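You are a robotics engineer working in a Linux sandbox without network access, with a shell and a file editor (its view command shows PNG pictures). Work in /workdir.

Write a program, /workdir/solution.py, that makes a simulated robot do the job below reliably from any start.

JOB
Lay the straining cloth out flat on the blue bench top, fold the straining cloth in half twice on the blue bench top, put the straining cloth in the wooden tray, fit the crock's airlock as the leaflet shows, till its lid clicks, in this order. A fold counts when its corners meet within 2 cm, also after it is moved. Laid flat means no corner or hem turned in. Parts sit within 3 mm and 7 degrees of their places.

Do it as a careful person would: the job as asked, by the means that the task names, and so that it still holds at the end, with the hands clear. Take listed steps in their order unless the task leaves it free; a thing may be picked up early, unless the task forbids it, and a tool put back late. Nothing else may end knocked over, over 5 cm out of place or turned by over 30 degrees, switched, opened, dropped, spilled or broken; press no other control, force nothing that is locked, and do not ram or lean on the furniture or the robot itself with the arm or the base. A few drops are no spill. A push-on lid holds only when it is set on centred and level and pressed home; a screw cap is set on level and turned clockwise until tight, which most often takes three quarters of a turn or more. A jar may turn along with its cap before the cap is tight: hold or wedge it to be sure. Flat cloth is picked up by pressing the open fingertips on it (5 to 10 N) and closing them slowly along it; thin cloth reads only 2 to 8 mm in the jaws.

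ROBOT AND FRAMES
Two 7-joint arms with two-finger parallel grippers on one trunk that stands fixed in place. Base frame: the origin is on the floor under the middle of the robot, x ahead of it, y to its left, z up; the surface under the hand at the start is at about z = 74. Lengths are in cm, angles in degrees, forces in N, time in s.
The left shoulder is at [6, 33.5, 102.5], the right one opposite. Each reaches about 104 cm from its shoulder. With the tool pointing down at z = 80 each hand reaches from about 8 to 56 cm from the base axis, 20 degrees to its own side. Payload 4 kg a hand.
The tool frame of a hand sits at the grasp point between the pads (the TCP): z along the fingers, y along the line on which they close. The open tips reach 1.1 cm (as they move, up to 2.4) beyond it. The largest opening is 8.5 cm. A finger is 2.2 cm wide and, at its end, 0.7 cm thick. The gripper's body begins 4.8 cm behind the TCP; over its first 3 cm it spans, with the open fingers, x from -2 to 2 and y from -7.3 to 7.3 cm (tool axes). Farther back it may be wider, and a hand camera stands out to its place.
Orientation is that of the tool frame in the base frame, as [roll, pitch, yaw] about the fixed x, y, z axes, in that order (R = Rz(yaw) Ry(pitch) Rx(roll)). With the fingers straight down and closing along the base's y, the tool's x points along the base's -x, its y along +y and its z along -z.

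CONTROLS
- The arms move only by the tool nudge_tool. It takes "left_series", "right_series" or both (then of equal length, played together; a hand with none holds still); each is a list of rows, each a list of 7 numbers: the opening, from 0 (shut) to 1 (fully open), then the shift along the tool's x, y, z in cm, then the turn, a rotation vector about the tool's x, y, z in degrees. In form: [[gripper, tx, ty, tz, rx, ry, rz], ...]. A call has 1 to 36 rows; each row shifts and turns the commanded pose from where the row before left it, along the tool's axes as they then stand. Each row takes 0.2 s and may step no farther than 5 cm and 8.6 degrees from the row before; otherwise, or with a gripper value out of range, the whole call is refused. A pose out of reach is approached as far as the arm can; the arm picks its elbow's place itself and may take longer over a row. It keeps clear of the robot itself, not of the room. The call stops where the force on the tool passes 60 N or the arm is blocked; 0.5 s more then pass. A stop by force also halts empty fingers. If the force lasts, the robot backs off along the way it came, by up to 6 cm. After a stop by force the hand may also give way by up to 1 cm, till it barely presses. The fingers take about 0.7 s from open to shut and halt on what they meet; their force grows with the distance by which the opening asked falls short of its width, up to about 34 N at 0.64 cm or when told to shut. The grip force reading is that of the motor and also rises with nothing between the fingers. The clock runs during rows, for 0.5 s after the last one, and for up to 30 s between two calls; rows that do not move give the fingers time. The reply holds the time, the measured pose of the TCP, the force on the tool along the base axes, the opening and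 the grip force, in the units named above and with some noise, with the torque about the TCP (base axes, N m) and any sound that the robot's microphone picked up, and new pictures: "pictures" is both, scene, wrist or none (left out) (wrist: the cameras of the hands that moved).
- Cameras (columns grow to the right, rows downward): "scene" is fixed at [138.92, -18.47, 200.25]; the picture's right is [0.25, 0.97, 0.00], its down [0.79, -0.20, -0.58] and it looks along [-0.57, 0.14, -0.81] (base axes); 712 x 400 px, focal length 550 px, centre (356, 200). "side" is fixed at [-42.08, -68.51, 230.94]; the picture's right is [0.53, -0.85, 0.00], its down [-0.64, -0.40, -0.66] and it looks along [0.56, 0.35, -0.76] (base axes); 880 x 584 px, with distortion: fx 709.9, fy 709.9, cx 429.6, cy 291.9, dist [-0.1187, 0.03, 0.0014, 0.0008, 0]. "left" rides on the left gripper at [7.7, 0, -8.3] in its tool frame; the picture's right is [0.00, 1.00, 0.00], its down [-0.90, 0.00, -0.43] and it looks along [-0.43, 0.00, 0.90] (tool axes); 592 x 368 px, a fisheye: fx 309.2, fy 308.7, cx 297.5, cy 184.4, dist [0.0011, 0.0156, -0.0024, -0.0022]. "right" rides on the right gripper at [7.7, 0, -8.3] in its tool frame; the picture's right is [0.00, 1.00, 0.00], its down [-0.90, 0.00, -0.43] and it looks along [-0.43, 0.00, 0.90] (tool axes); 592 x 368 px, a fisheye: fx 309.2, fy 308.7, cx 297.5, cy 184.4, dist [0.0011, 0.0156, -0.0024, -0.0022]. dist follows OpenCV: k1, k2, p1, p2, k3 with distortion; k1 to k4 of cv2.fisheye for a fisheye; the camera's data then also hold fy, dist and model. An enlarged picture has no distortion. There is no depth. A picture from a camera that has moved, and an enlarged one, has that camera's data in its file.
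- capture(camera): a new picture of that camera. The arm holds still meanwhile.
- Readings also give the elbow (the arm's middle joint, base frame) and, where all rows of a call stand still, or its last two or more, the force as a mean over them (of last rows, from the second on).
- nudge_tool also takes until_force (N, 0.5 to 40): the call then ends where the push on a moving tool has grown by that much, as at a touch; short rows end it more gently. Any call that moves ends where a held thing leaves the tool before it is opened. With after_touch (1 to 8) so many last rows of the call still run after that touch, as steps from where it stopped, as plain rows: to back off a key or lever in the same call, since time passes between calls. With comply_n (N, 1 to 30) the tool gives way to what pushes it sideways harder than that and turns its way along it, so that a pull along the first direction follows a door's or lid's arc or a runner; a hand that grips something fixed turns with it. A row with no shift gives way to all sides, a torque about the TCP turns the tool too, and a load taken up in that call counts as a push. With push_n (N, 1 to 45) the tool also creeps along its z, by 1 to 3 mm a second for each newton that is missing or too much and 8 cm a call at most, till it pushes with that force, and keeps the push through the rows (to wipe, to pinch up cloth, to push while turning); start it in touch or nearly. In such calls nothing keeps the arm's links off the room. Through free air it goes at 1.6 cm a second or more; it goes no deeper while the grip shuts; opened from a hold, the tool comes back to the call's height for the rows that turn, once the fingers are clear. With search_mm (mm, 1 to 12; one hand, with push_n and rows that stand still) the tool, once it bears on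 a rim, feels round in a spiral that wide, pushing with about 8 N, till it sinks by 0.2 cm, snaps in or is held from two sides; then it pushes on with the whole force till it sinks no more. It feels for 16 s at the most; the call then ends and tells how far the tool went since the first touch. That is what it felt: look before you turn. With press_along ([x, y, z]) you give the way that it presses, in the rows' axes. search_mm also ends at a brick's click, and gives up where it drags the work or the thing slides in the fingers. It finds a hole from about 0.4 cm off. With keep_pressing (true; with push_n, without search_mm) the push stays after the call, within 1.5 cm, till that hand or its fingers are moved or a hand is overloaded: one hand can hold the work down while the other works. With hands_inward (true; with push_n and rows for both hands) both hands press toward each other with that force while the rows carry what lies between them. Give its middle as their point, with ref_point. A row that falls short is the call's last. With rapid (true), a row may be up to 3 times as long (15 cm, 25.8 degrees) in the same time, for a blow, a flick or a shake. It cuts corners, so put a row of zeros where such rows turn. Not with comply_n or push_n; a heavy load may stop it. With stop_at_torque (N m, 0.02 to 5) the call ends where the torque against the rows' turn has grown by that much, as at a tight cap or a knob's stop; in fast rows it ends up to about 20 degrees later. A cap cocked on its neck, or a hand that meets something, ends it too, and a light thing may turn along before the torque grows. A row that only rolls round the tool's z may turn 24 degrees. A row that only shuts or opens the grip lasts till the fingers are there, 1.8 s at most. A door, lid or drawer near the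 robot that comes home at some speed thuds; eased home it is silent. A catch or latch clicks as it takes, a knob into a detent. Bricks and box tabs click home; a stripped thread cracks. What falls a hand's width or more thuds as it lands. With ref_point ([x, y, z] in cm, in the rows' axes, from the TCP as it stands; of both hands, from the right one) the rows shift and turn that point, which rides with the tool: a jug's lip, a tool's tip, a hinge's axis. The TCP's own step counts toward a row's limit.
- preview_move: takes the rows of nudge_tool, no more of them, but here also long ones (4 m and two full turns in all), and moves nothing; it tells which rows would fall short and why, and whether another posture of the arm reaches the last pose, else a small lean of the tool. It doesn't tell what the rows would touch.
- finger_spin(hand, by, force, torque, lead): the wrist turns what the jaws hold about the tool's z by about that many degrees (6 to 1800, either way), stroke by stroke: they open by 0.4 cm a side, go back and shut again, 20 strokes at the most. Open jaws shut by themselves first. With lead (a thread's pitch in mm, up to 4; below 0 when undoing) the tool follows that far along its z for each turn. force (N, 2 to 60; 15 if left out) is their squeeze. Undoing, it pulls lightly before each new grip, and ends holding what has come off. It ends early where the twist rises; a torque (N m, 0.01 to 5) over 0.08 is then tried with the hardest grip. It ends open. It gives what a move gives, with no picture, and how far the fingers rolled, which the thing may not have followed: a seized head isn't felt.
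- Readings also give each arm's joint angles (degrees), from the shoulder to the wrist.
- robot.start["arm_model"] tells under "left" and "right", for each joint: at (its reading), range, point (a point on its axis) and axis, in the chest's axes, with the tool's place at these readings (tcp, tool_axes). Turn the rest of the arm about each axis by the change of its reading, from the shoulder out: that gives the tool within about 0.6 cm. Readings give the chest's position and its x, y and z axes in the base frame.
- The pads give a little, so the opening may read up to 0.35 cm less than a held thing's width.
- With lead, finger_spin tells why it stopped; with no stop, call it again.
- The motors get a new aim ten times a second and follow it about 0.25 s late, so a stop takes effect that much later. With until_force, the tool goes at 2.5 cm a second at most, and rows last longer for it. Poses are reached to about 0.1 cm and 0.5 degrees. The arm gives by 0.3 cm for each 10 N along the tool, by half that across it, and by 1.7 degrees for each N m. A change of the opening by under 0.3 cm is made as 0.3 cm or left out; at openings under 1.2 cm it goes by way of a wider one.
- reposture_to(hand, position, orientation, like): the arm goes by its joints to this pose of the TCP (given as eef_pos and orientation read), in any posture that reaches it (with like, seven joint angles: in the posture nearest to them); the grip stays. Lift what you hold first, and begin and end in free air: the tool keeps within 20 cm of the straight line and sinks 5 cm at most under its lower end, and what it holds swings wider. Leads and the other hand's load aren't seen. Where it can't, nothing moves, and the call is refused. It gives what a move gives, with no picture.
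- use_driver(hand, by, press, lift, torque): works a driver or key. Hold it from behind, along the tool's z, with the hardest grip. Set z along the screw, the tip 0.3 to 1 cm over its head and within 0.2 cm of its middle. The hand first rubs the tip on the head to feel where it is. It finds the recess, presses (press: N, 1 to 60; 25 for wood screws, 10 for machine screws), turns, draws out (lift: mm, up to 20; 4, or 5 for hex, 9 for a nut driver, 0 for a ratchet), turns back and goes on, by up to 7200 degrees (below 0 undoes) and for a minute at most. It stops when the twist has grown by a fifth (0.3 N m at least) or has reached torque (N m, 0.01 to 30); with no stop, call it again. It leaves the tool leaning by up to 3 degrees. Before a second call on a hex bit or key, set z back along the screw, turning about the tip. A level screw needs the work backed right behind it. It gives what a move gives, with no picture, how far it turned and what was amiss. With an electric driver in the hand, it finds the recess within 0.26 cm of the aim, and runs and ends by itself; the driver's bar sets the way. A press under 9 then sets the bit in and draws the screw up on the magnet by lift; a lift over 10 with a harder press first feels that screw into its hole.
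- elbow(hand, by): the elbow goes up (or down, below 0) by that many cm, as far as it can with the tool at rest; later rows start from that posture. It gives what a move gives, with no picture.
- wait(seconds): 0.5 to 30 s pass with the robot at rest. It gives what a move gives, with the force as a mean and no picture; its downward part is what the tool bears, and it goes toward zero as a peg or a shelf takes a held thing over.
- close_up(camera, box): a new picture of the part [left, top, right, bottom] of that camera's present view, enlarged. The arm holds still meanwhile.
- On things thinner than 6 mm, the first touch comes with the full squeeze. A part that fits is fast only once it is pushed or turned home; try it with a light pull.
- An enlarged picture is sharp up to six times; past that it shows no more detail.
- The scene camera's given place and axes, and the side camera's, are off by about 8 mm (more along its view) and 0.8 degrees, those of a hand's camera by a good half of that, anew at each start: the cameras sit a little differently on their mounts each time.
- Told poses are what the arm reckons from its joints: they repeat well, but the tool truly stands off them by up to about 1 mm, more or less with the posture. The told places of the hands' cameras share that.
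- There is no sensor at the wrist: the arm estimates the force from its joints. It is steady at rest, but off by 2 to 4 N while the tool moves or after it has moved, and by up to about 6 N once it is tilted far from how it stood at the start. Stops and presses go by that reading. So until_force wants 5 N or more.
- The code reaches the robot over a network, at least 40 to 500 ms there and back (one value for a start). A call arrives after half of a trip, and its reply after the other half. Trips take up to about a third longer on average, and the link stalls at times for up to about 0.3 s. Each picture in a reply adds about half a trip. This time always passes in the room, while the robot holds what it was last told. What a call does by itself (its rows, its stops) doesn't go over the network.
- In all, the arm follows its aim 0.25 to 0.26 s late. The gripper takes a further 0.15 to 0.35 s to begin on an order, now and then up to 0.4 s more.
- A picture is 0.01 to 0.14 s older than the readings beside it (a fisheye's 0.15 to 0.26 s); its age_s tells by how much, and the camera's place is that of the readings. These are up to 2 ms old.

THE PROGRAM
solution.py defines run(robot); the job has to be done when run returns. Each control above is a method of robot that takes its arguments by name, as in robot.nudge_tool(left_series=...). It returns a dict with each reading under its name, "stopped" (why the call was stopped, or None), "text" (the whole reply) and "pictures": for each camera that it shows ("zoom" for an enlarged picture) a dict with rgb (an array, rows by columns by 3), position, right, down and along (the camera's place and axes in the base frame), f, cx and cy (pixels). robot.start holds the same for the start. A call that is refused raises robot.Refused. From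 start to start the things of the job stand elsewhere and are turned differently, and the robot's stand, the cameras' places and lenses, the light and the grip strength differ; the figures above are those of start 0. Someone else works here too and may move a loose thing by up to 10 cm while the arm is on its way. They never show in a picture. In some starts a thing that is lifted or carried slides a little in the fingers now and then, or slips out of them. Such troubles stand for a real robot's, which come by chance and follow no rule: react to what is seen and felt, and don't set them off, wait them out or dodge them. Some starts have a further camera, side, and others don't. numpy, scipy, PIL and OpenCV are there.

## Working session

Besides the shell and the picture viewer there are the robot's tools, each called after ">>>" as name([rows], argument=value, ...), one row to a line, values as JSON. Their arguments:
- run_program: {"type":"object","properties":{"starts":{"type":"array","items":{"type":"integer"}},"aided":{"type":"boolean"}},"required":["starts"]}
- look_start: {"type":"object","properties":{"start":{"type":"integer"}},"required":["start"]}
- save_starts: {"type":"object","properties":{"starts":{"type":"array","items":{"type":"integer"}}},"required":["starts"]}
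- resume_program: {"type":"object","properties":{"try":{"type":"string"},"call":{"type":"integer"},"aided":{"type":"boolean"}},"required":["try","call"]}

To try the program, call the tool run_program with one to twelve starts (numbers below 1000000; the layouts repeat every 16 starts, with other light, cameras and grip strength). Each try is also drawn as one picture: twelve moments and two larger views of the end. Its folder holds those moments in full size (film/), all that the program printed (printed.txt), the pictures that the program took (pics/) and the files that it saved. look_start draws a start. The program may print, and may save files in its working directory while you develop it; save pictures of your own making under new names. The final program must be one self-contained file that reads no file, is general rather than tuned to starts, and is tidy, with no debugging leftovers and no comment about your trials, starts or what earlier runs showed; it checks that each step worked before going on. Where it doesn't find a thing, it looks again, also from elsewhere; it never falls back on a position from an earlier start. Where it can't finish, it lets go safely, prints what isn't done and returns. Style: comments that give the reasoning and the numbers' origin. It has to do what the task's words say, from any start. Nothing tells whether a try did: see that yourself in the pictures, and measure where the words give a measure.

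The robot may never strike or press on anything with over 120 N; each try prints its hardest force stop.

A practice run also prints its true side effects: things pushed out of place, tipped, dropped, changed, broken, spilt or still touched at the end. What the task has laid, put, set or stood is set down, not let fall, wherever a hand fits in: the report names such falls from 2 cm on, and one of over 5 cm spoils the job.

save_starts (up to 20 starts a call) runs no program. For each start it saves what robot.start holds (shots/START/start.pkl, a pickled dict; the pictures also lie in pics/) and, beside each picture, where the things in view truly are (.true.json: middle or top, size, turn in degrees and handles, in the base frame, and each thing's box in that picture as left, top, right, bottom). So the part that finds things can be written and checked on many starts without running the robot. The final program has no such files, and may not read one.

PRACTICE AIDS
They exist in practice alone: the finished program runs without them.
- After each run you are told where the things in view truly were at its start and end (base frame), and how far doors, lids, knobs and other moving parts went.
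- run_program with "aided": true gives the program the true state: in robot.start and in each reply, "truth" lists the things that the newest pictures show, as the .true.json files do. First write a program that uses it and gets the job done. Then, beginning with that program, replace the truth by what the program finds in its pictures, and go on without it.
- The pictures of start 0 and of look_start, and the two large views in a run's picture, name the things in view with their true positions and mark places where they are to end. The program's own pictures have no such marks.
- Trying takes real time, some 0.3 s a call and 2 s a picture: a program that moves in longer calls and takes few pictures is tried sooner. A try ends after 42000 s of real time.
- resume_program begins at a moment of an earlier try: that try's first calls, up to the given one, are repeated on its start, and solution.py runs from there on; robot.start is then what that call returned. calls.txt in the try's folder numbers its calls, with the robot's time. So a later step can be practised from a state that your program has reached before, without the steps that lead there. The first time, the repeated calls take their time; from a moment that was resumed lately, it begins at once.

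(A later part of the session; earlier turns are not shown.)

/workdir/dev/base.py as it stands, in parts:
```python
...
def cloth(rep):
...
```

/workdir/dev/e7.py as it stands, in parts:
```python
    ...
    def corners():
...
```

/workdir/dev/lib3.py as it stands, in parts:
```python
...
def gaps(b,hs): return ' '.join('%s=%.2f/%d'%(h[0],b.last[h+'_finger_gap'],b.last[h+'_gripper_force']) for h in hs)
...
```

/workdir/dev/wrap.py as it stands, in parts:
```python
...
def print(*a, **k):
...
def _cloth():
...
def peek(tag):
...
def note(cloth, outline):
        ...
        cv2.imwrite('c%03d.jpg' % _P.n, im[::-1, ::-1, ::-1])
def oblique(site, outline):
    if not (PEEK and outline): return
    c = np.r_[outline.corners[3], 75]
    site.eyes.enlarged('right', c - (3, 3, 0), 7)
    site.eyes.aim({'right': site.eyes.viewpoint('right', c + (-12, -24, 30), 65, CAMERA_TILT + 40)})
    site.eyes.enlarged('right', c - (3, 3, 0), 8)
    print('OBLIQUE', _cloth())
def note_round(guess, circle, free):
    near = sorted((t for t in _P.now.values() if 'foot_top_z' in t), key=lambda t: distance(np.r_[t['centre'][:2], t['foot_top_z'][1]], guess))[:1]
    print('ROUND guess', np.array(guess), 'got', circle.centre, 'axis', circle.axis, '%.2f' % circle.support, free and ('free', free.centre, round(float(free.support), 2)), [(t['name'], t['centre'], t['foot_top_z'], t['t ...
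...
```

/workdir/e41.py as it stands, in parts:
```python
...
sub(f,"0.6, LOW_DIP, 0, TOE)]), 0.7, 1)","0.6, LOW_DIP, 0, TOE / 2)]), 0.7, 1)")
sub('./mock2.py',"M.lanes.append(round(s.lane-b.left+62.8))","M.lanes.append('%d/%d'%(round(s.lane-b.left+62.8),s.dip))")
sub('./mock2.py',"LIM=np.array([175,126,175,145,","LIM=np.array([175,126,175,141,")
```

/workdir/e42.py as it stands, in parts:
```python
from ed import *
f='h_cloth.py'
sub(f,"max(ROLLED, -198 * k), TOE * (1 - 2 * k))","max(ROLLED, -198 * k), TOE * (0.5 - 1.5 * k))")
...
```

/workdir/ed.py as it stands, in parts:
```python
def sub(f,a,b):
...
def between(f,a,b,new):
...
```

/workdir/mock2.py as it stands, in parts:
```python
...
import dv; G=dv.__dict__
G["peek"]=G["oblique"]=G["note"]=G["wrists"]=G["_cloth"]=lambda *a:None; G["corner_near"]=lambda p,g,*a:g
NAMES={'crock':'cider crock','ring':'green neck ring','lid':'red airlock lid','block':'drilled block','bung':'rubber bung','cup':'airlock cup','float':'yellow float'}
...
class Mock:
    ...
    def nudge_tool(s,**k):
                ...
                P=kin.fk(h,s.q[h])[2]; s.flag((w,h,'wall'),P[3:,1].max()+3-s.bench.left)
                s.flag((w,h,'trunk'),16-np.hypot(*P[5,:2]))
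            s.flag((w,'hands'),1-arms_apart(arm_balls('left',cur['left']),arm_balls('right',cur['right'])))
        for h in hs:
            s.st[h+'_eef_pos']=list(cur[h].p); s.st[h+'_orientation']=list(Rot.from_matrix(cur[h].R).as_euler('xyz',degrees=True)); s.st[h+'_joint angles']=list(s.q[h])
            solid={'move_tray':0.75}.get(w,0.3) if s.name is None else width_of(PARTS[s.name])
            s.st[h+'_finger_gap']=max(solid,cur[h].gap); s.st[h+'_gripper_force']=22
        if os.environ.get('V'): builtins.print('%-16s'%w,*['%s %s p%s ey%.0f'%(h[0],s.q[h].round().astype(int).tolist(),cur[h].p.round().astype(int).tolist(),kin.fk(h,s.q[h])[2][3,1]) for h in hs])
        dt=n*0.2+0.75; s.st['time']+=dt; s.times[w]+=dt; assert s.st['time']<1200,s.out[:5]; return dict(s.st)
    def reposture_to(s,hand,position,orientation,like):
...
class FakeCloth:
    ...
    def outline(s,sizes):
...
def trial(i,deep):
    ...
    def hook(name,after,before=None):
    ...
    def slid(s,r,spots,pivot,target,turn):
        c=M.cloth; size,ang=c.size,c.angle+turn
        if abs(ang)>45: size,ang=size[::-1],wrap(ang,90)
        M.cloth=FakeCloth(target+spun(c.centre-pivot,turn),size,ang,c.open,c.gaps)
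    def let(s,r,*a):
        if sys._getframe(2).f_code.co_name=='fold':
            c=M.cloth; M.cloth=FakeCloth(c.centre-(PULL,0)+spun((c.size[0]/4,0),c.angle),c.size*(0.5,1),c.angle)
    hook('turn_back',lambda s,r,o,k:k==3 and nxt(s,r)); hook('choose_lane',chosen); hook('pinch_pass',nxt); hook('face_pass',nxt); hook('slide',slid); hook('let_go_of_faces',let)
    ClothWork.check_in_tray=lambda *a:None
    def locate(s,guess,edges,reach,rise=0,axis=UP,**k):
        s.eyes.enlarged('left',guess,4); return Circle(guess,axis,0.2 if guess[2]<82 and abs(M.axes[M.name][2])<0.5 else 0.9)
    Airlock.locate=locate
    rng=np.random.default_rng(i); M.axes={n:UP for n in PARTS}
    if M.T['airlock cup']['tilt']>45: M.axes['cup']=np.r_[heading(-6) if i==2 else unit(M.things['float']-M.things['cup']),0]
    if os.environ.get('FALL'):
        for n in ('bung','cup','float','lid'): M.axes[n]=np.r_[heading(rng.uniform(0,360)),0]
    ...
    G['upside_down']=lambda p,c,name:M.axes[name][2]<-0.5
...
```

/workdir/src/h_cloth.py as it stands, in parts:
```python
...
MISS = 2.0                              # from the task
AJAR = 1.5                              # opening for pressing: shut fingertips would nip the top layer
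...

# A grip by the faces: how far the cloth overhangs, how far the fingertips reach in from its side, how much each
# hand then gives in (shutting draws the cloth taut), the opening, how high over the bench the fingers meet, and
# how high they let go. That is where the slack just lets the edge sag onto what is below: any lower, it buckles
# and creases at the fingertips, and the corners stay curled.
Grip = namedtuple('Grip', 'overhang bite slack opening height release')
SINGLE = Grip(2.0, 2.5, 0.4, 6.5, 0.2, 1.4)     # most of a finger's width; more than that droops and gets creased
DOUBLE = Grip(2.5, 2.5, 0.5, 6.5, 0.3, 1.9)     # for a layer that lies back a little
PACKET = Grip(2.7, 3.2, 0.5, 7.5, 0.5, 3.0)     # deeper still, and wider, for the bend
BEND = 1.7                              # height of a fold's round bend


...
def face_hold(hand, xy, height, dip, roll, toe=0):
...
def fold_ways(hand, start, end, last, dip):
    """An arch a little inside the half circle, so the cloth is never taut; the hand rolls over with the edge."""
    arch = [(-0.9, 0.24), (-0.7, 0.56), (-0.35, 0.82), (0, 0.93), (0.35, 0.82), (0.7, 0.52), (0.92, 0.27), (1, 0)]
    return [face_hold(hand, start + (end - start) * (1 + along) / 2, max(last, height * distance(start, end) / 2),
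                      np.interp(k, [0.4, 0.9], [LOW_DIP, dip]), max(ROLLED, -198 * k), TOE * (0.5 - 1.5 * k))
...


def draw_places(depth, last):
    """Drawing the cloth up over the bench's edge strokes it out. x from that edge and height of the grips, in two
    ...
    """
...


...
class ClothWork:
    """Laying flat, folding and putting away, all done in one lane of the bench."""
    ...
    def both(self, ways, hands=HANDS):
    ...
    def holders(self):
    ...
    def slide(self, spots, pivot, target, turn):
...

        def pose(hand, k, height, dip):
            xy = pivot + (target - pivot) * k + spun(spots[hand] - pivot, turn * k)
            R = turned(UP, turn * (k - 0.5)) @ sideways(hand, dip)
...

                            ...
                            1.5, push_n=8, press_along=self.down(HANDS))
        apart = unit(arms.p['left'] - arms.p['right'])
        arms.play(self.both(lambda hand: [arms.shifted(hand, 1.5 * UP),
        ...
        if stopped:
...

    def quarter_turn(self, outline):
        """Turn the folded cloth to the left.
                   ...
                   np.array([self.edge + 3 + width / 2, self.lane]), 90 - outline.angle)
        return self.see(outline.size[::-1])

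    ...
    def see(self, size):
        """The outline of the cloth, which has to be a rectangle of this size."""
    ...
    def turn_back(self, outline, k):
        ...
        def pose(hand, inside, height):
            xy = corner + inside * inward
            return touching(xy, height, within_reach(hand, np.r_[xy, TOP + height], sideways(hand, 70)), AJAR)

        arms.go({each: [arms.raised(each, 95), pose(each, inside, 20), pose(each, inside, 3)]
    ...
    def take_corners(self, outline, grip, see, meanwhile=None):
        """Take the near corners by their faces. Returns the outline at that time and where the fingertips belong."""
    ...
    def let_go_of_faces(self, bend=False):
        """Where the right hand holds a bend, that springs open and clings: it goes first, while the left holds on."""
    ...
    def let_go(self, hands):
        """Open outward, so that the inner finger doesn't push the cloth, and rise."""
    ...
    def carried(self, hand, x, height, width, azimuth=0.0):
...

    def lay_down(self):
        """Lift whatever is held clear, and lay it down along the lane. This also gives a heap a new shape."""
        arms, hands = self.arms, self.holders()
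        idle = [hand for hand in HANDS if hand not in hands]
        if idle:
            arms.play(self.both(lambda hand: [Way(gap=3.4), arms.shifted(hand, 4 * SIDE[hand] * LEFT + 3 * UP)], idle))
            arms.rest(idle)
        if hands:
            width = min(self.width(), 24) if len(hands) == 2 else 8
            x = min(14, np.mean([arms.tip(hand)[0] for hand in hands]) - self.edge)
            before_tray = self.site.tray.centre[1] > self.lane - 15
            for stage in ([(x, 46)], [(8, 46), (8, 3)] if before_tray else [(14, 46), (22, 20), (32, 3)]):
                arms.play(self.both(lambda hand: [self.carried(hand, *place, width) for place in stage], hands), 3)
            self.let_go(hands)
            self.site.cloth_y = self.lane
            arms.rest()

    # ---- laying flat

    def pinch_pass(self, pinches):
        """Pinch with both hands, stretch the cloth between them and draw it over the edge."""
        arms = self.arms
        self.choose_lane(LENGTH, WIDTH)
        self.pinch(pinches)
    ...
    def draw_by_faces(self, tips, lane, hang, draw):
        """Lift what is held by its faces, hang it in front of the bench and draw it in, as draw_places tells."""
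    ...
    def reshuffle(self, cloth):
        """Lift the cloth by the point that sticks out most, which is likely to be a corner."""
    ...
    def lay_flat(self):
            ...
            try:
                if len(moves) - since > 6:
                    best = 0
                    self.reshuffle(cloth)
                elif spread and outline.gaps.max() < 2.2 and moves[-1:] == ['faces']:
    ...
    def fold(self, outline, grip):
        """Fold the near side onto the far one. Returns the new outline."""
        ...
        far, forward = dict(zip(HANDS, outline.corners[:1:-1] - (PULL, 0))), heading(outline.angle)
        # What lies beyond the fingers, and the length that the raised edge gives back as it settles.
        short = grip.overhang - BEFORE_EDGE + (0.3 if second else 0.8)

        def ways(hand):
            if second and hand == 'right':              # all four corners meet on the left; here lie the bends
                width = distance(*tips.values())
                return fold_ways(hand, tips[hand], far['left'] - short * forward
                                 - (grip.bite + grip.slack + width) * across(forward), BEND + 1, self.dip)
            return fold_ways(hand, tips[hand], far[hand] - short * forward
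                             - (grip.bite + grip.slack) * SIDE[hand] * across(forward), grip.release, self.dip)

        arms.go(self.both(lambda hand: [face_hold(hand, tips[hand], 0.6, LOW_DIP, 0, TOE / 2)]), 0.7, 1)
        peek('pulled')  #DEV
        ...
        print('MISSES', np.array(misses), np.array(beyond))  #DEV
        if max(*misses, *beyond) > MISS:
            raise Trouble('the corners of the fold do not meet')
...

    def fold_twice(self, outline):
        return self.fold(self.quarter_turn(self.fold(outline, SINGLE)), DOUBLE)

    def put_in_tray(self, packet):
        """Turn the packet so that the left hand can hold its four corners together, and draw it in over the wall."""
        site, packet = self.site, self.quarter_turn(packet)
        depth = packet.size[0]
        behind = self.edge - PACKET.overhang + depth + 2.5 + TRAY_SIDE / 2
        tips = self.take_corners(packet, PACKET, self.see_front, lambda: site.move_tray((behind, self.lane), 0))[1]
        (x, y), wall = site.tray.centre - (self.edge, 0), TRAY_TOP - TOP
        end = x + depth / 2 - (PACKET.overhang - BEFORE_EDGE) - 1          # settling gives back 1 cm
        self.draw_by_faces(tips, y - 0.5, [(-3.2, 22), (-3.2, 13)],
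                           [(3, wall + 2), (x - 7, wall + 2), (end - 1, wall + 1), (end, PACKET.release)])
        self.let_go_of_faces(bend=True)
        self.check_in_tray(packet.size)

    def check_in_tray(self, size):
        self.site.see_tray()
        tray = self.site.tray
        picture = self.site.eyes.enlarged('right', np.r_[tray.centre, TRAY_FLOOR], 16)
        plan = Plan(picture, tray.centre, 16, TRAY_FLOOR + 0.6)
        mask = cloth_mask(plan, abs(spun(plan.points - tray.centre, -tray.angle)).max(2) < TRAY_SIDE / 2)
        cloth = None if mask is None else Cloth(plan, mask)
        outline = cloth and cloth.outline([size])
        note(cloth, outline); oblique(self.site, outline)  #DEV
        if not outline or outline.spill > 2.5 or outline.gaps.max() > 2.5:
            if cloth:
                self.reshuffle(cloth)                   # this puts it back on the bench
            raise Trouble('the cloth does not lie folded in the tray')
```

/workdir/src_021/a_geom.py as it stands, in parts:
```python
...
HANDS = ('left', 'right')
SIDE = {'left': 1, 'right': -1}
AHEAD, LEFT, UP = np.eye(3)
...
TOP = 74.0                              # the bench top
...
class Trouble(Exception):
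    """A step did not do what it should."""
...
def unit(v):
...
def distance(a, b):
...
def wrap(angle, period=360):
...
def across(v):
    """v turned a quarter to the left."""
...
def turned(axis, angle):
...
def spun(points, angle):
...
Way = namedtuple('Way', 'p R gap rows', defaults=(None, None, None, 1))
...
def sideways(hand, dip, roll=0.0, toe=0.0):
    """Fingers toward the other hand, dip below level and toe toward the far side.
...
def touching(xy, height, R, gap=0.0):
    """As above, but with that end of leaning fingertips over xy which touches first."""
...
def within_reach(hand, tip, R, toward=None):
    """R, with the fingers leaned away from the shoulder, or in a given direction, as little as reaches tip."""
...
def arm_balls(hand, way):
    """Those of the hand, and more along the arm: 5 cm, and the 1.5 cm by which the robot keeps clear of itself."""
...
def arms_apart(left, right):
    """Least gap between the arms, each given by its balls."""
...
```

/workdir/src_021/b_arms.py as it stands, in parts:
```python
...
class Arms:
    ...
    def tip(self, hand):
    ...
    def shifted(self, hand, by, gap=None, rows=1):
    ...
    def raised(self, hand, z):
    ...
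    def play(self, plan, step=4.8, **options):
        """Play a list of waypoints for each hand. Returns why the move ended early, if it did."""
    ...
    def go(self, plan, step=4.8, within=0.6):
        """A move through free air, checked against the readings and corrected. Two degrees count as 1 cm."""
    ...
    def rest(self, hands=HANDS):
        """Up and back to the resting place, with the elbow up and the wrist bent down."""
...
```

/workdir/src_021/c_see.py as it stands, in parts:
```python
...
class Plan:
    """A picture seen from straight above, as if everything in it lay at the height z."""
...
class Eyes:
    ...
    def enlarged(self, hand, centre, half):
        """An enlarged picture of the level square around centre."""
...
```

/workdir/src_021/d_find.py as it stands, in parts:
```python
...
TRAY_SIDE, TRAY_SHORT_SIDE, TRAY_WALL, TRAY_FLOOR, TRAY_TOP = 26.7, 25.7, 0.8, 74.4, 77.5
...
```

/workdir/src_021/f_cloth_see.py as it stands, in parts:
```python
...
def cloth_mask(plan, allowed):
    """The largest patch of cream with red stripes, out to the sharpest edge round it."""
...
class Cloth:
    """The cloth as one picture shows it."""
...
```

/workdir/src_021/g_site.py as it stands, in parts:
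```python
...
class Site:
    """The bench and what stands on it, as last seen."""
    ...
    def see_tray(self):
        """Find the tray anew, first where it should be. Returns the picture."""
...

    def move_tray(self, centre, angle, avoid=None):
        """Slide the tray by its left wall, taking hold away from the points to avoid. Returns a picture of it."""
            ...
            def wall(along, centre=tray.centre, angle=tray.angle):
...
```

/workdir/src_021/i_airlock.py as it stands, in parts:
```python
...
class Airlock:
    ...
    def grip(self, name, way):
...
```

```bash
cd /workdir; cat > e22.py <<'EOF'
from ed import *
f='h_cloth.py'
between(f,"# A grip by the faces: how far","BEND = 1.7",'''# A grip by the faces: how far the cloth overhangs, how far the fingertips reach in from its side, how much each
# hand then gives in (shutting draws the cloth taut), the opening, how high over the bench the fingers meet, and
# how high they let go. That is where the slack just lets the edge sag onto what is below: any lower, it buckles
# and creases at the fingertips, and the corners stay curled. Last, how far ahead of the fingertips and how far
# outside them the corner comes to lie: what was in the fingers, and what the sagging edge gives back.
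Grip = namedtuple('Grip', 'overhang bite slack opening height release ahead outside')
SINGLE = Grip(2.0, 2.5, 0.4, 6.5, 0.2, 1.4, 1.1, 2.9)   # most of a finger's width; more than that droops and creases
DOUBLE = Grip(2.5, 2.5, 0.5, 6.5, 0.3, 1.9, 1.2, 4.1)   # for a layer that lies back a little
PACKET = Grip(2.7, 3.2, 0.5, 7.5, 0.5, 3.0, 2.7, 5.0)   # deeper still, and wider, for the bend
''')
sub(f,'''    """An arch a little inside the half circle, so the cloth is never taut; the hand rolls over with the edge."""
    arch = [(-0.9, 0.24), (-0.7, 0.56), (-0.35, 0.82), (0, 0.93), (0.35, 0.82), (0.7, 0.52), (0.92, 0.27), (1, 0)]
''','''    """Up a little inside the half circle, so the cloth is never taut, and the hand rolls over with the edge.

    Down at 45 degrees: limp cloth hangs straight, and on any steeper way it would be laid down with a pleat.
    """
    arch = [(-0.9, 0.24), (-0.7, 0.56), (-0.35, 0.82), (0, 0.93), (0.35, 0.74), (0.66, 0.44), (0.87, 0.2), (1, 0)]
''')
sub(f,'''def draw_places(depth, last):''','''def pressing(hand, xy, height, R):
    return touching(xy, height, within_reach(hand, np.r_[xy, TOP + height], R), AJAR)


def draw_places(depth, last):''')
between(f,"        def pose(hand, k, height, dip):\n            xy = pivot","        apart = unit(arms.p['left']",'''        def pose(hand, k, height, dip, outward=0.0):
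            spot = spots[hand] + outward * SIDE[hand] * unit(spots['left'] - spots['right'])
            xy = pivot + (target - pivot) * k + spun(spot - pivot, turn * k)
            return pressing(hand, xy, height, turned(UP, turn * (k - 0.5)) @ sideways(hand, dip))

        dip = max((80, 70, 60),
                  key=lambda dip: min(4, arms_apart(*(arm_balls(hand, pose(hand, 1, 0, dip)) for hand in HANDS))))
        arms.go(self.both(lambda hand: [arms.raised(hand, 95)] + [pose(hand, 0, z, dip) for z in (20, 3)]))
        arms.play(self.both(lambda hand: [pose(hand, 0, 0.7, dip)]), 1.1)
        # Both hands can only press along their fingers. Sinking 1.2 cm that way would push up a ridge between them.
        outward, steps = 1.2 / math.tan(math.radians(dip)), np.linspace(0, 1, int(abs(turn) / 5) + 2)
        ways = self.both(lambda hand: [pose(hand, k, 0.7, dip, outward)._replace(rows=1 if k else 8) for k in steps])
        # The force reading is off by up to 4 N, and with less than 3 N the fingers slip on the cloth.
        stopped = arms.play(self.both(lambda hand: ways[hand] + [Way()]), 1.5, push_n=8, press_along=self.down(HANDS))
''')
sub(f,'''    def quarter_turn(self, outline):''','''    def quarter_turn(self, outline, see):''')
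sub(f,'''        return self.see(outline.size[::-1])''','''        return see(outline.size[::-1])''')
sub(f,'''            xy = corner + inside * inward
            return touching(xy, height, within_reach(hand, np.r_[xy, TOP + height], sideways(hand, 70)), AJAR)
''','''            return pressing(hand, corner + inside * inward, height, sideways(hand, 70))
''')
between(f,"    def lay_down(self):","    # ---- laying flat",'''    def lay_down(self):
        """Lift whatever is held clear, and lay it down along the lane. This also gives a heap a new shape.

        With the tray in the lane, one hand lays it down sideways, between the tray and the bench's edge.
        """
        arms, before_tray = self.arms, self.site.tray.centre[1] > self.lane - 15
        hands = self.holders()[:1 if before_tray else 2]
        idle = [hand for hand in HANDS if hand not in hands]
        if idle:
            arms.play(self.both(lambda hand: [Way(gap=3.4), arms.shifted(hand, 4 * SIDE[hand] * LEFT + 3 * UP)], idle))
            arms.rest(idle)
        if hands:
            width = min(self.width(), 24) if len(hands) == 2 else 8
            x = min(14, np.mean([arms.tip(hand)[0] for hand in hands]) - self.edge)
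            down = ([(10, 46, -16), (10, 24, -12), (10, 3, 24)] if before_tray
                    else [(14, 46, width), (22, 20, width), (32, 3, width)])
            for stage in ([(x, 46, width)], down):
                arms.play(self.both(lambda hand: [self.carried(hand, *place) for place in stage], hands), 3)
            self.let_go(hands)
            self.site.cloth_y = self.lane
            arms.rest()

''')
sub(f,'''                if len(moves) - since > 6:
                    best = 0
''','''                if len(moves) - since > 6 or not outline and moves[-3:] == ['hem'] * 3:
                    best = 0
                    moves.append('lift')
''')
between(f,"        # What lies beyond the fingers, and the length","        arms.go(self.both(lambda hand: [face_hold(hand, tips[hand], 0.6",'''
        def ways(hand):
            corner, ahead, outside, last = far[hand], grip.ahead, grip.outside * SIDE[hand], grip.release
            if second and hand == 'right':              # the corners meet on the left; here a bend lands on a bend
                corner, ahead, outside = far['left'], ahead + 1, grip.outside + distance(*tips.values())
                last = BEND + 1
            return fold_ways(hand, tips[hand], corner - ahead * forward - outside * across(forward), last, self.dip)

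''')
sub(f,'''        if max(*misses, *beyond) > MISS:''','''        if max(*misses, *beyond) > 0.85 * MISS:         # each of these shows only one part of the miss''')
between(f,"    def fold_twice(self, outline):","    def check_in_tray",'''    def fold_twice(self, outline):
        return self.fold(self.quarter_turn(self.fold(outline, SINGLE), self.see), DOUBLE)

    def put_in_tray(self, packet):
        """Turn the packet so that the left hand can hold its four corners together, and draw it in over the wall."""
        site, size = self.site, packet.size[::-1]
        behind = (self.edge - PACKET.overhang + size[0] + 2.5 + TRAY_SIDE / 2)
        tips = self.take_corners(self.quarter_turn(packet, self.see_front), PACKET, self.see_front,
                                 lambda: site.move_tray((behind, self.lane), 0))[1]
        (x, y), wall = site.tray.centre - (self.edge, 0), TRAY_TOP - TOP
        end = x + size[0] / 2 - PACKET.ahead
        self.draw_by_faces(tips, y - 0.5, [(-3.2, 22), (-3.2, 13)],
                           [(3, wall + 2), (x - 7, wall + 2), (end - 3, PACKET.release), (end, PACKET.release)])
        self.let_go_of_faces(bend=True)
        corner = self.check_in_tray(size).corners[3]
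        self.pat(corner - 1.6)
        self.pat(corner - 3.3)  #DEV
        self.check_in_tray(size, FORCE and not FORCED)  #DEV

    def pat(self, xy):
        """The upper corners keep the slope that they had in the fingers. Pressing lays them down."""
        arms, R = self.arms, sideways('left', 80)
        arms.rest(['right'])
        arms.go({'left': [pressing('left', xy, height, R) for height in (20, 5)]})
        arms.play({'left': [pressing('left', xy, 1.5, R)]}, 1.1)
        arms.play({'left': [Way(rows=10)]}, push_n=8, press_along=self.down(['left']))
        peek('pinned')  #DEV
        arms.play({'left': [arms.shifted('left', 1.5 * UP), arms.shifted('left', 10 * UP)]})
        peek('patted')  #DEV

''')
sub(f,"behind = (self.edge - PACKET.overhang + size[0] + 2.5 + TRAY_SIDE / 2)","behind = self.edge - PACKET.overhang + size[0] + 2.5 + TRAY_SIDE / 2")
sub(f,"    def check_in_tray(self, size):\n","    def check_in_tray(self, size, force=False):\n")
sub(f,"note(cloth, outline); oblique(self.site, outline)  #DEV\n        if not outline or","note(cloth, outline); FORCED.extend([1] * force)  #DEV\n        if force or not outline or")
sub(f,"""            raise Trouble('the cloth does not lie folded in the tray')
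""","""            raise Trouble('the cloth does not lie folded in the tray')
        return outline
""")
EOF
python3 e22.py; cat ed.py; sed -n '/def fold(self/,$p' src/h_cloth.py; sed -n 120,200p mock2.py
```

```text
def sub(f,a,b):
    f='/workdir/src/'+f if '/' not in f else f
    s=open(f).read(); assert s.count(a)==1,(f,a,s.count(a)); open(f,'w').write(s.replace(a,b))
def between(f,a,b,new):
    f='/workdir/src/'+f if '/' not in f else f
    s=open(f).read(); assert s.count(a)==1,(f,a,s.count(a)); i=s.index(a); j=s.index(b,i+1) if b else len(s); open(f,'w').write(s[:i]+new+s[j:])
    def fold(self, outline, grip):
        """Fold the near side onto the far one. Returns the new outline."""
        arms, second = self.arms, grip is DOUBLE
        outline, tips = self.take_corners(outline, grip, self.see)
        tips = self.both(lambda hand: tips[hand] - (PULL, 0))
        far, forward = dict(zip(HANDS, outline.corners[:1:-1] - (PULL, 0))), heading(outline.angle)

        def ways(hand):
            corner, ahead, outside, last = far[hand], grip.ahead, grip.outside * SIDE[hand], grip.release
            if second and hand == 'right':              # the corners meet on the left; here a bend lands on a bend
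                corner, ahead, outside = far['left'], ahead + 1, grip.outside + distance(*tips.values())
                last = BEND + 1
            return fold_ways(hand, tips[hand], corner - ahead * forward - outside * across(forward), last, self.dip)

        arms.go(self.both(lambda hand: [face_hold(hand, tips[hand], 0.6, LOW_DIP, 0, TOE / 2)]), 0.7, 1)
        peek('pulled')  #DEV
        arms.go_warily(self.both(lambda hand: ways(hand)[:4]), 2.5)
        self.check_hold()
        arms.go(self.both(lambda hand: ways(hand)[4:5]), 2, 0.7); wrists('arch4')  #DEV
        arms.go(self.both(lambda hand: ways(hand)[4:6]), 2, 0.7)
        # The far corners have moved with the pull. From here each hand's camera sees its own.
        counting = ['left'] if second else HANDS
        for hand in counting:
            far[hand] = corner_near(self.site.eyes.whole(hand), far[hand], -forward, -SIDE[hand] * across(forward))
            print('FAR', hand, far[hand], 'was', outline.corners[3 - HANDS.index(hand)], _cloth())  #DEV
        arms.go(self.both(lambda hand: ways(hand)[6:]), 1.5, 0.4)
        self.check_hold()
        self.let_go_of_faces(bend=second)
        folded = self.see(outline.size * (0.5, 1))
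        # Corners that miss each other by d make the whole wider by d, or deeper by half of it; the bend takes 1 cm.
        # One that goes too far also shows as such.
        misses = sides_of(folded) * (1, 2, 1, 2) + (0, 1, 0, 1) - np.tile(outline.size[::-1], 2)
        if second:
            misses = [sides_of(folded)[2] - sides_of(outline)[2], misses[3]]
        beyond = [distance(corner, far[hand]) for hand, corner in zip(counting, folded.corners[:1:-1])]
        print('MISSES', np.array(misses), np.array(beyond))  #DEV
        if max(*misses, *beyond) > 0.85 * MISS:         # each of these shows only one part of the miss
            raise Trouble('the corners of the fold do not meet')
        return folded

    def fold_twice(self, outline):
        return self.fold(self.quarter_turn(self.fold(outline, SINGLE), self.see), DOUBLE)

    def put_in_tray(self, packet):
        """Turn the packet so that the left hand can hold its four corners together, and draw it in over the wall."""
        site, size = self.site, packet.size[::-1]
        behind = self.edge - PACKET.overhang + size[0] + 2.5 + TRAY_SIDE / 2
        tips = self.take_corners(self.quarter_turn(packet, self.see_front), PACKET, self.see_front,
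                                 lambda: site.move_tray((behind, self.lane), 0))[1]
        (x, y), wall = site.tray.centre - (self.edge, 0), TRAY_TOP - TOP
        end = x + size[0] / 2 - PACKET.ahead
        self.draw_by_faces(tips, y - 0.5, [(-3.2, 22), (-3.2, 13)],
                           [(3, wall + 2), (x - 7, wall + 2), (end - 3, PACKET.release), (end, PACKET.release)])
        self.let_go_of_faces(bend=True)
        corner = self.check_in_tray(size).corners[3]
        self.pat(corner - 1.6)
        self.pat(corner - 3.3)  #DEV
        self.check_in_tray(size, FORCE and not FORCED)  #DEV

    def pat(self, xy):
        """The upper corners keep the slope that they had in the fingers. Pressing lays them down."""
        arms, R = self.arms, sideways('left', 80)
        arms.rest(['right'])
        arms.go({'left': [pressing('left', xy, height, R) for height in (20, 5)]})
        arms.play({'left': [pressing('left', xy, 1.5, R)]}, 1.1)
        arms.play({'left': [Way(rows=10)]}, push_n=8, press_along=self.down(['left']))
        peek('pinned')  #DEV
        arms.play({'left': [arms.shifted('left', 1.5 * UP), arms.shifted('left', 10 * UP)]})
        peek('patted')  #DEV

    def check_in_tray(self, size, force=False):
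        self.site.see_tray()
        tray = self.site.tray
        picture = self.site.eyes.enlarged('right', np.r_[tray.centre, TRAY_FLOOR], 16)
        plan = Plan(picture, tray.centre, 16, TRAY_FLOOR + 0.6)
        mask = cloth_mask(plan, abs(spun(plan.points - tray.centre, -tray.angle)).max(2) < TRAY_SIDE / 2)
        cloth = None if mask is None else Cloth(plan, mask)
        outline = cloth and cloth.outline([size])
        note(cloth, outline); FORCED.extend([1] * force)  #DEV
        if force or not outline or outline.spill > 2.5 or outline.gaps.max() > 2.5:
            if cloth:
                self.reshuffle(cloth)                   # this puts it back on the bench
            raise Trouble('the cloth does not lie folded in the tray')
        return outline


    Airlock.shift_part=g
    l0=getattr(Airlock,'l0',Airlock.lying_cup_grip); Airlock.l0=l0
    def g(s,*a):
        r=l0(s,*a); M.out.append(('cup cost',round(r[0],1))); return r
    Airlock.lying_cup_grip=g
    f0=getattr(Airlock,'f0',Airlock.fit); Airlock.f0=f0
    def fit(s,name): M.name=name; f0(s,name)
    Airlock.fit=fit
    G['print']=lambda *a,**k:M.out.append(a); M.out=[]
    if os.environ.get('NOCLOTH'): G['put_cloth_away']=lambda *a:None
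    run(M)
    import builtins
    builtins.print(i,'edge %.1f yb %.0f lane %.0f t %.0f'%(e,b.left-62.8,M.lane-b.left+62.8,M.st['time']),M.lanes[-5:],[o for o in M.out if o[0] not in('lane','sunk','MISSES','SIDES','FRONT','FAR')][:3],'\n    ',' '.join('%s=%s'%('.'.join(k),v) for k,v in M.bad.items()),flush=True)
    return M
if __name__=='__main__':
    from multiprocessing import Pool
    def one(a): 
        M=trial(*a); return dict(M.times)
    with Pool(os.cpu_count()) as p: r=p.map(one,[(i,int(sys.argv[1])) for i in (map(int,sys.argv[2:]) if sys.argv[2:] else range(15))])
    print({k:round(v) for k,v in r[0].items()})
```

```bash
cd /workdir; cat > e22b.py <<'EOF'
from ed import *
f='h_cloth.py'
between(f,"        corner = self.check_in_tray(size).corners[3]","    def pat(",'''        corner = self.check_in_tray(size).corners[3]
        self.pat(corner - 1.6)
        self.pat(corner - 3.3); force_restart(self)  #DEV

''')
between(f,"    def check_in_tray(self",None,'''    def check_in_tray(self, size):
        cloth = self.site.see_cloth_in_tray()
        outline = cloth and cloth.outline([size])
        note(cloth, outline)  #DEV
        if not outline or outline.spill > 2.5 or outline.gaps.max() > 2.5:
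            if cloth:
                self.reshuffle(cloth)                   # this puts it back on the bench
            raise Trouble('the cloth does not lie folded in the tray')
        return outline


''')
sub('g_site.py',"    def move_tray(self",'''    def see_cloth_in_tray(self):
        self.see_tray()
        centre, angle, _ = self.tray
        plan = Plan(self.eyes.enlarged('right', np.r_[centre, TRAY_FLOOR], 16), centre, 16, TRAY_FLOOR + 0.6)
        mask = cloth_mask(plan, abs(spun(plan.points - centre, -angle)).max(2) < TRAY_SIDE / 2)
        return None if mask is None else Cloth(plan, mask)

    def move_tray(self''')
between('./dev/wrap.py',"def oblique(","def note_round",'''FORCE = False
def force_restart(work):
    global FORCE
    if not FORCE: return
    FORCE = False; cloth = work.site.see_cloth_in_tray(); print('FORCED', _cloth())
    work.reshuffle(cloth); peek('out')
    raise Trouble('forced')
''')
sub('./mock2.py','G["peek"]=G["oblique"]','G["peek"]=G["force_restart"]')
sub('./mock2.py',"    ClothWork.check_in_tray=lambda *a:None\n",'''    def in_tray(s):
        s.see_tray(); M.ins=getattr(M,'ins',0)+1
        return FakeCloth(s.tray.centre,(D/2,W/2),0,0.25,[3*bool(os.environ.get('OUT') and M.ins==1)]*4)
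    Site.see_cloth_in_tray=in_tray
    if os.environ.get('OUT'):
        def again(s,r,*a):
            M.cloth=FakeCloth((e+D/2+1.5,s.lane),(D,W)); assert M.st['time']<1100
        hook('reshuffle',again)
''')
sub('./mock2.py',"s.st['time']<1200","s.st['time']<1900")
EOF
python3 e22b.py; grep -n "Tray = " src/*.py; sed -n '/class Eyes/,$p' src/c_see.py; OMP_NUM_THREADS=1 OUT=1 ./r.sh mock2.py 1
```

```text
src/d_find.py:10:Tray = namedtuple('Tray', 'centre angle size')          # size along the angle and across it
class Eyes:
    """The two hand cameras."""

    def __init__(self, arms):
        self.arms = arms
        self.error = {hand: np.zeros(6) for hand in HANDS}
        # Whole pictures with the fingers wide open.
        self.plain = {hand: [Picture(arms.robot.start['pictures'][hand], arms.pose(hand))] for hand in HANDS}

    def viewpoint(self, hand, position, azimuth=0.0, lean=CAMERA_TILT):
        """The waypoint that puts the camera at position. Where it stays short of that, it leans toward there."""
        R = downward(azimuth, lean)
        camera = eased(hand, Way(position - R @ CAMERA, R)).p + R @ CAMERA
        short = (position - camera)[:2] @ heading(azimuth)
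        R = downward(azimuth, lean + math.degrees(math.atan2(short, camera[2] - TOP)))
        return eased(hand, Way(camera - R @ CAMERA, R, OPEN))

    def aim(self, ways):
        """Go up, over to the waypoints, and let the arms come to rest: a picture is up to 0.26 s old."""
        arms = self.arms
        for last_go in (False, True):
            try:
                arms.go({hand: [arms.raised(hand, 100), way, Way()] for hand, way in ways.items()})
                if last_go or not any(map(arms.flipped, ways)):
                    return
            except Trouble:
                if last_go:
                    raise
            arms.rest(list(ways))

    def whole(self, hand):
        data = self.arms.robot.capture(camera=hand)['pictures'][hand]
        picture = Picture(data, self.arms.pose(hand), self.error[hand])
        if picture.pose.gap > OPEN - 0.1:
            self.plain[hand].append(picture)
        return picture

    def calibrate(self, hand):
        """Returns the pictures taken so far, corrected. In their mean the background fades and the fingers stay."""
        last, mean = self.plain[hand][-1], np.mean([each.rgb for each in self.plain[hand]], 0)
        self.error[hand] = mount_error(dict(last.data, rgb=mean), last.pose)
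        self.plain[hand] = [Picture(each.data, each.pose, self.error[hand]) for each in self.plain[hand]]
        return self.plain[hand][1:]

    def enlarged(self, hand, centre, half):
        """An enlarged picture of the level square around centre."""
        pose, earlier = self.arms.pose(hand), self.plain[hand][0]
        square = np.asarray(centre) + np.c_[grid(half, half), np.zeros(9)]
        pixels = earlier.project(earlier.pose.p + (square - pose.p) @ pose.R @ earlier.pose.R.T)
        size = np.array(earlier.rgb.shape[1::-1])
        low = np.clip(pixels.min(0), 0, size - 40)
        box = np.r_[low, np.clip(pixels.max(0), low + 40, size)].astype(int)
        reply = self.arms.robot.close_up(camera=hand, box=box.tolist())
        return Picture(reply['pictures']['zoom'], pose, self.error[hand])

2 edge 37.2 yb -5 lane -14 t 1027 ['-18/58', '-12/50', '-12/50', '-14/50', '-14/50'] [('Starting over with the cloth:', Trouble('the cloth does not lie folded in the tray')), ('cup cost', 0.3), ('Done.',)] 
     pinch.hands=0.6 let_go.right.tray=0.8 let_go_of_faces.right.tray=0.2 turn_back.right.tray=2.0
0 edge 37.2 yb -10 lane -7 t 1018 ['-14/50', '-8/50', '-8/50', '-7/50', '-7/50'] [('Starting over with the cloth:', Trouble('the cloth does not lie folded in the tray')), ('Done.',)] 
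     pinch.hands=1.2 turn_back.right.tray=0.1
1 edge 32.2 yb 0 lane -11 t 1024 ['-20/50', '-10/50', '-10/50', '-11/50', '-11/50'] [('Starting over with the cloth:', Trouble('the cloth does not lie folded in the tray')), ('Done.',)] 
     reposture.left.[132. -37. 103.  76.  12.  84.  67.]=1.0 let_go.right.tray=1.3 pinch.hands=0.2 pinch_pass.right.tray=0.2 draw_by_faces.right.tray=0.1 let_go_of_faces.right.tray=0.7 turn_back.right.tray=1.6 take_corners.left.j4=0.9 fold.left.j4=1.3
3 edge 37.2 yb -5 lane -9 t 1018 ['-17/50', '-9/50', '-9/50', '-9/50', '-9/50'] [('Starting over with the cloth:', Trouble('the cloth does not lie folded in the tray')), ('Done.',)] 
     pinch.hands=0.0 let_go.right.tray=0.3 let_go_of_faces.right.tray=0.1 turn_back.right.tray=1.7
4 edge 37.2 yb 0 lane -14 t 1012 ['-18/58', '-13/50', '-13/50', '-14/50', '-14/50'] [('Starting over with the cloth:', Trouble('the cloth does not lie folded in the tray')), ('Done.',)] 
     pinch.hands=0.0 let_go.right.tray=0.8 let_go_of_faces.right.tray=0.2 turn_back.right.tray=2.0
6 edge 32.2 yb 0 lane -13 t 1011 ['-20/50', '-15/50', '-15/50', '-13/50', '-13/50'] [('Starting over with the cloth:', Trouble('the cloth does not lie folded in the tray')), ('Done.',)] 
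     let_go.right.tray=1.3 pinch.hands=0.2 pinch_pass.right.tray=0.2 draw_by_faces.right.tray=0.1 let_go_of_faces.right.tray=0.7 turn_back.right.tray=1.6 take_corners.left.j4=0.3 fold.left.j4=0.2
5 edge 37.2 yb 0 lane -12 t 1019 ['-20/50', '-12/50', '-12/50', '-12/50', '-12/50'] [('Starting over with the cloth:', Trouble('the cloth does not lie folded in the tray')), ('Done.',)] 
     let_go.right.tray=1.0 let_go_of_faces.right.tray=0.4 turn_back.right.tray=1.9
7 edge 42.2 yb 5 lane -7 t 1019 ['-13/50', '-7/50', '-7/50', '-7/50', '-7/50'] [('Starting over with the cloth:', Trouble('the cloth does not lie folded in the tray')), ('cup cost', 0.3), ('Done.',)] 
     grip.left.things=0.2
10 edge 37.2 yb 0 lane -8 t 1014 ['-16/50', '-9/50', '-9/50', '-8/50', '-8/50'] [('Starting over with the cloth:', Trouble('the cloth does not lie folded in the tray')), ('Done.',)] 
     survey.left.wall=0.0 pinch.hands=0.1 let_go.right.tray=0.1 let_go_of_faces.right.tray=0.1 turn_back.right.tray=1.1
8 edge 37.2 yb -10 lane -8 t 1018 ['-16/50', '-9/50', '-9/50', '-8/50', '-8/50'] [('Starting over with the cloth:', Trouble('the cloth does not lie folded in the tray')), ('Done.',)] 
     pinch.hands=1.3 turn_back.right.tray=1.0 slide.hands=0.3 see_cloth.hands=0.5
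9 edge 37.2 yb -10 lane -7 t 1021 ['-15/50', '-7/50', '-7/50', '-7/50', '-7/50'] [('Starting over with the cloth:', Trouble('the cloth does not lie folded in the tray')), ('Done.',)] 
     pinch.hands=0.7 turn_back.right.tray=0.7
11 edge 32.2 yb -15 lane -12 t 1023 ['-20/50', '-11/50', '-11/50', '-12/50', '-12/50'] [('Starting over with the cloth:', Trouble('the cloth does not lie folded in the tray')), ('Done.',)] 
     pinch.hands=1.4 pinch_pass.right.tray=0.0 let_go.right.tray=1.2 let_go_of_faces.right.tray=0.3 turn_back.right.tray=1.9 see_cloth.hands=1.7
12 edge 42.2 yb -10 lane -7 t 1024 ['-15/50', '-8/50', '-8/50', '-7/50', '-7/50'] [('Starting over with the cloth:', Trouble('the cloth does not lie folded in the tray')), ('Done.',)] 
     turn_back.right.tray=0.4 draw_by_faces.left.tray=0.0 let_go_of_faces.left.tray=0.0 pat.left.tray=0.0
14 edge 42.2 yb -5 lane -17 t 1014 ['-20/66', '-19/50', '-19/50', '-17/50', '-17/50'] [('Starting over with the cloth:', Trouble('the cloth does not lie folded in the tray')), ('Done.',)] 
     let_go.right.tray=0.7 let_go_of_faces.right.tray=0.2 turn_back.right.tray=1.7 draw_by_faces.left.tray=0.9 let_go_of_faces.left.tray=0.9 pat.left.tray=0.4
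13 edge 32.2 yb -5 lane -14 t 1014 ['-18/58', '-14/50', '-14/50', '-14/50', '-14/50'] [('Starting over with the cloth:', Trouble('the cloth does not lie folded in the tray')), ('Done.',)] 
     let_go.right.tray=1.0 pinch.hands=2.2 let_go_of_faces.right.tray=0.5 turn_back.right.tray=1.8 see_cloth.hands=0.9 lay_down.hands=2.3
{'survey': 7, 'measure_edge': 2, 'see_tray': 31, 'move_tray': 64, 'see_cloth': 87, 'pinch': 57, 'pinch_pass': 59, 'let_go': 11, 'slide': 129, 'take_corners': 101, 'elbow': 42, 'draw_by_faces': 47, 'let_go_of_faces': 40, 'rest': 44, 'turn_back': 51, 'fold': 56, 'reshuffle': 1, 'lay_down': 12, 'pat': 17, 'see_things': 4, 'come_over': 18, 'grip': 24, 'fit': 16, 'sight': 6, 'insert': 24, 'seat_home': 16, 'push': 11, 'run': 2}
```

```bash
cd /workdir; ls; ls dev src; cat dev/x18.py; cat mk.sh; wc -l src/*
```

```text
__pycache__
chk.py
cm.py
dev
dv.py
e1.py
e2.py
e22.py
e22b.py
e3.py
e4.py
e40.py
e41.py
e42.py
ed.py
ikfit.py
kin.py
lg.sh
log.txt
mk.sh
mock.py
mock2.py
mont.py
pics
r.sh
runs
shots
show.py
sl.py
solution.py
src
src_015
src_016
src_017
src_020
src_021
st.py
start0
sum7.py
t1.py
t10.py
t11.py
t12.py
t13.py
t14.py
t15.py
t16.py
t17.py
t18.py
t19.py
t2.py
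t20.py
t21.py
t22.py
t23.py
t24.py
t25.py
t26.py
t27.py
t28.py
t29.py
t3.py
t30.py
t31.py
t32.py
t33.py
t34.py
t35.py
t36.py
t37.py
t4.py
t5.py
t6.py
t7.py
t8.py
t9.py
v
dev:
air.py
base.py
cal.py
e1.py
e2.py
e3.py
e4.py
e5.py
e6.py
e7.py
e8.py
e9.py
face.py
lib2.py
lib3.py
main.py
sheet.py
wrap.py
x0.py
x1.py
x16.py
x17.py
x18.py
x2.py
xc.py

src:
a_geom.py
b_arms.py
c_see.py
d_find.py
e_circle.py
f_cloth_see.py
g_site.py
h_cloth.py
i_airlock.py
j_run.py

class Airlock:
    def __init__(s, site): pass
    def fit(s, name): pass
CLOTH_CAP, CAP = 640, 680
#!/bin/bash
# mk.sh dev [extra.py] | final
cd /workdir
if [ "$1" = final ]; then cat src/*.py | grep -v '#DEV$' > solution.py; else cat src/*.py dev/wrap.py $2 > solution.py; fi
python3 -m py_compile solution.py && wc -l solution.py; awk 'length>120{print FILENAME": "FNR}' src/*.py
   233 src/a_geom.py
   160 src/b_arms.py
   197 src/c_see.py
   144 src/d_find.py
    44 src/e_circle.py
   145 src/f_cloth_see.py
   149 src/g_site.py
   590 src/h_cloth.py
   369 src/i_airlock.py
    46 src/j_run.py
  2077 total
```

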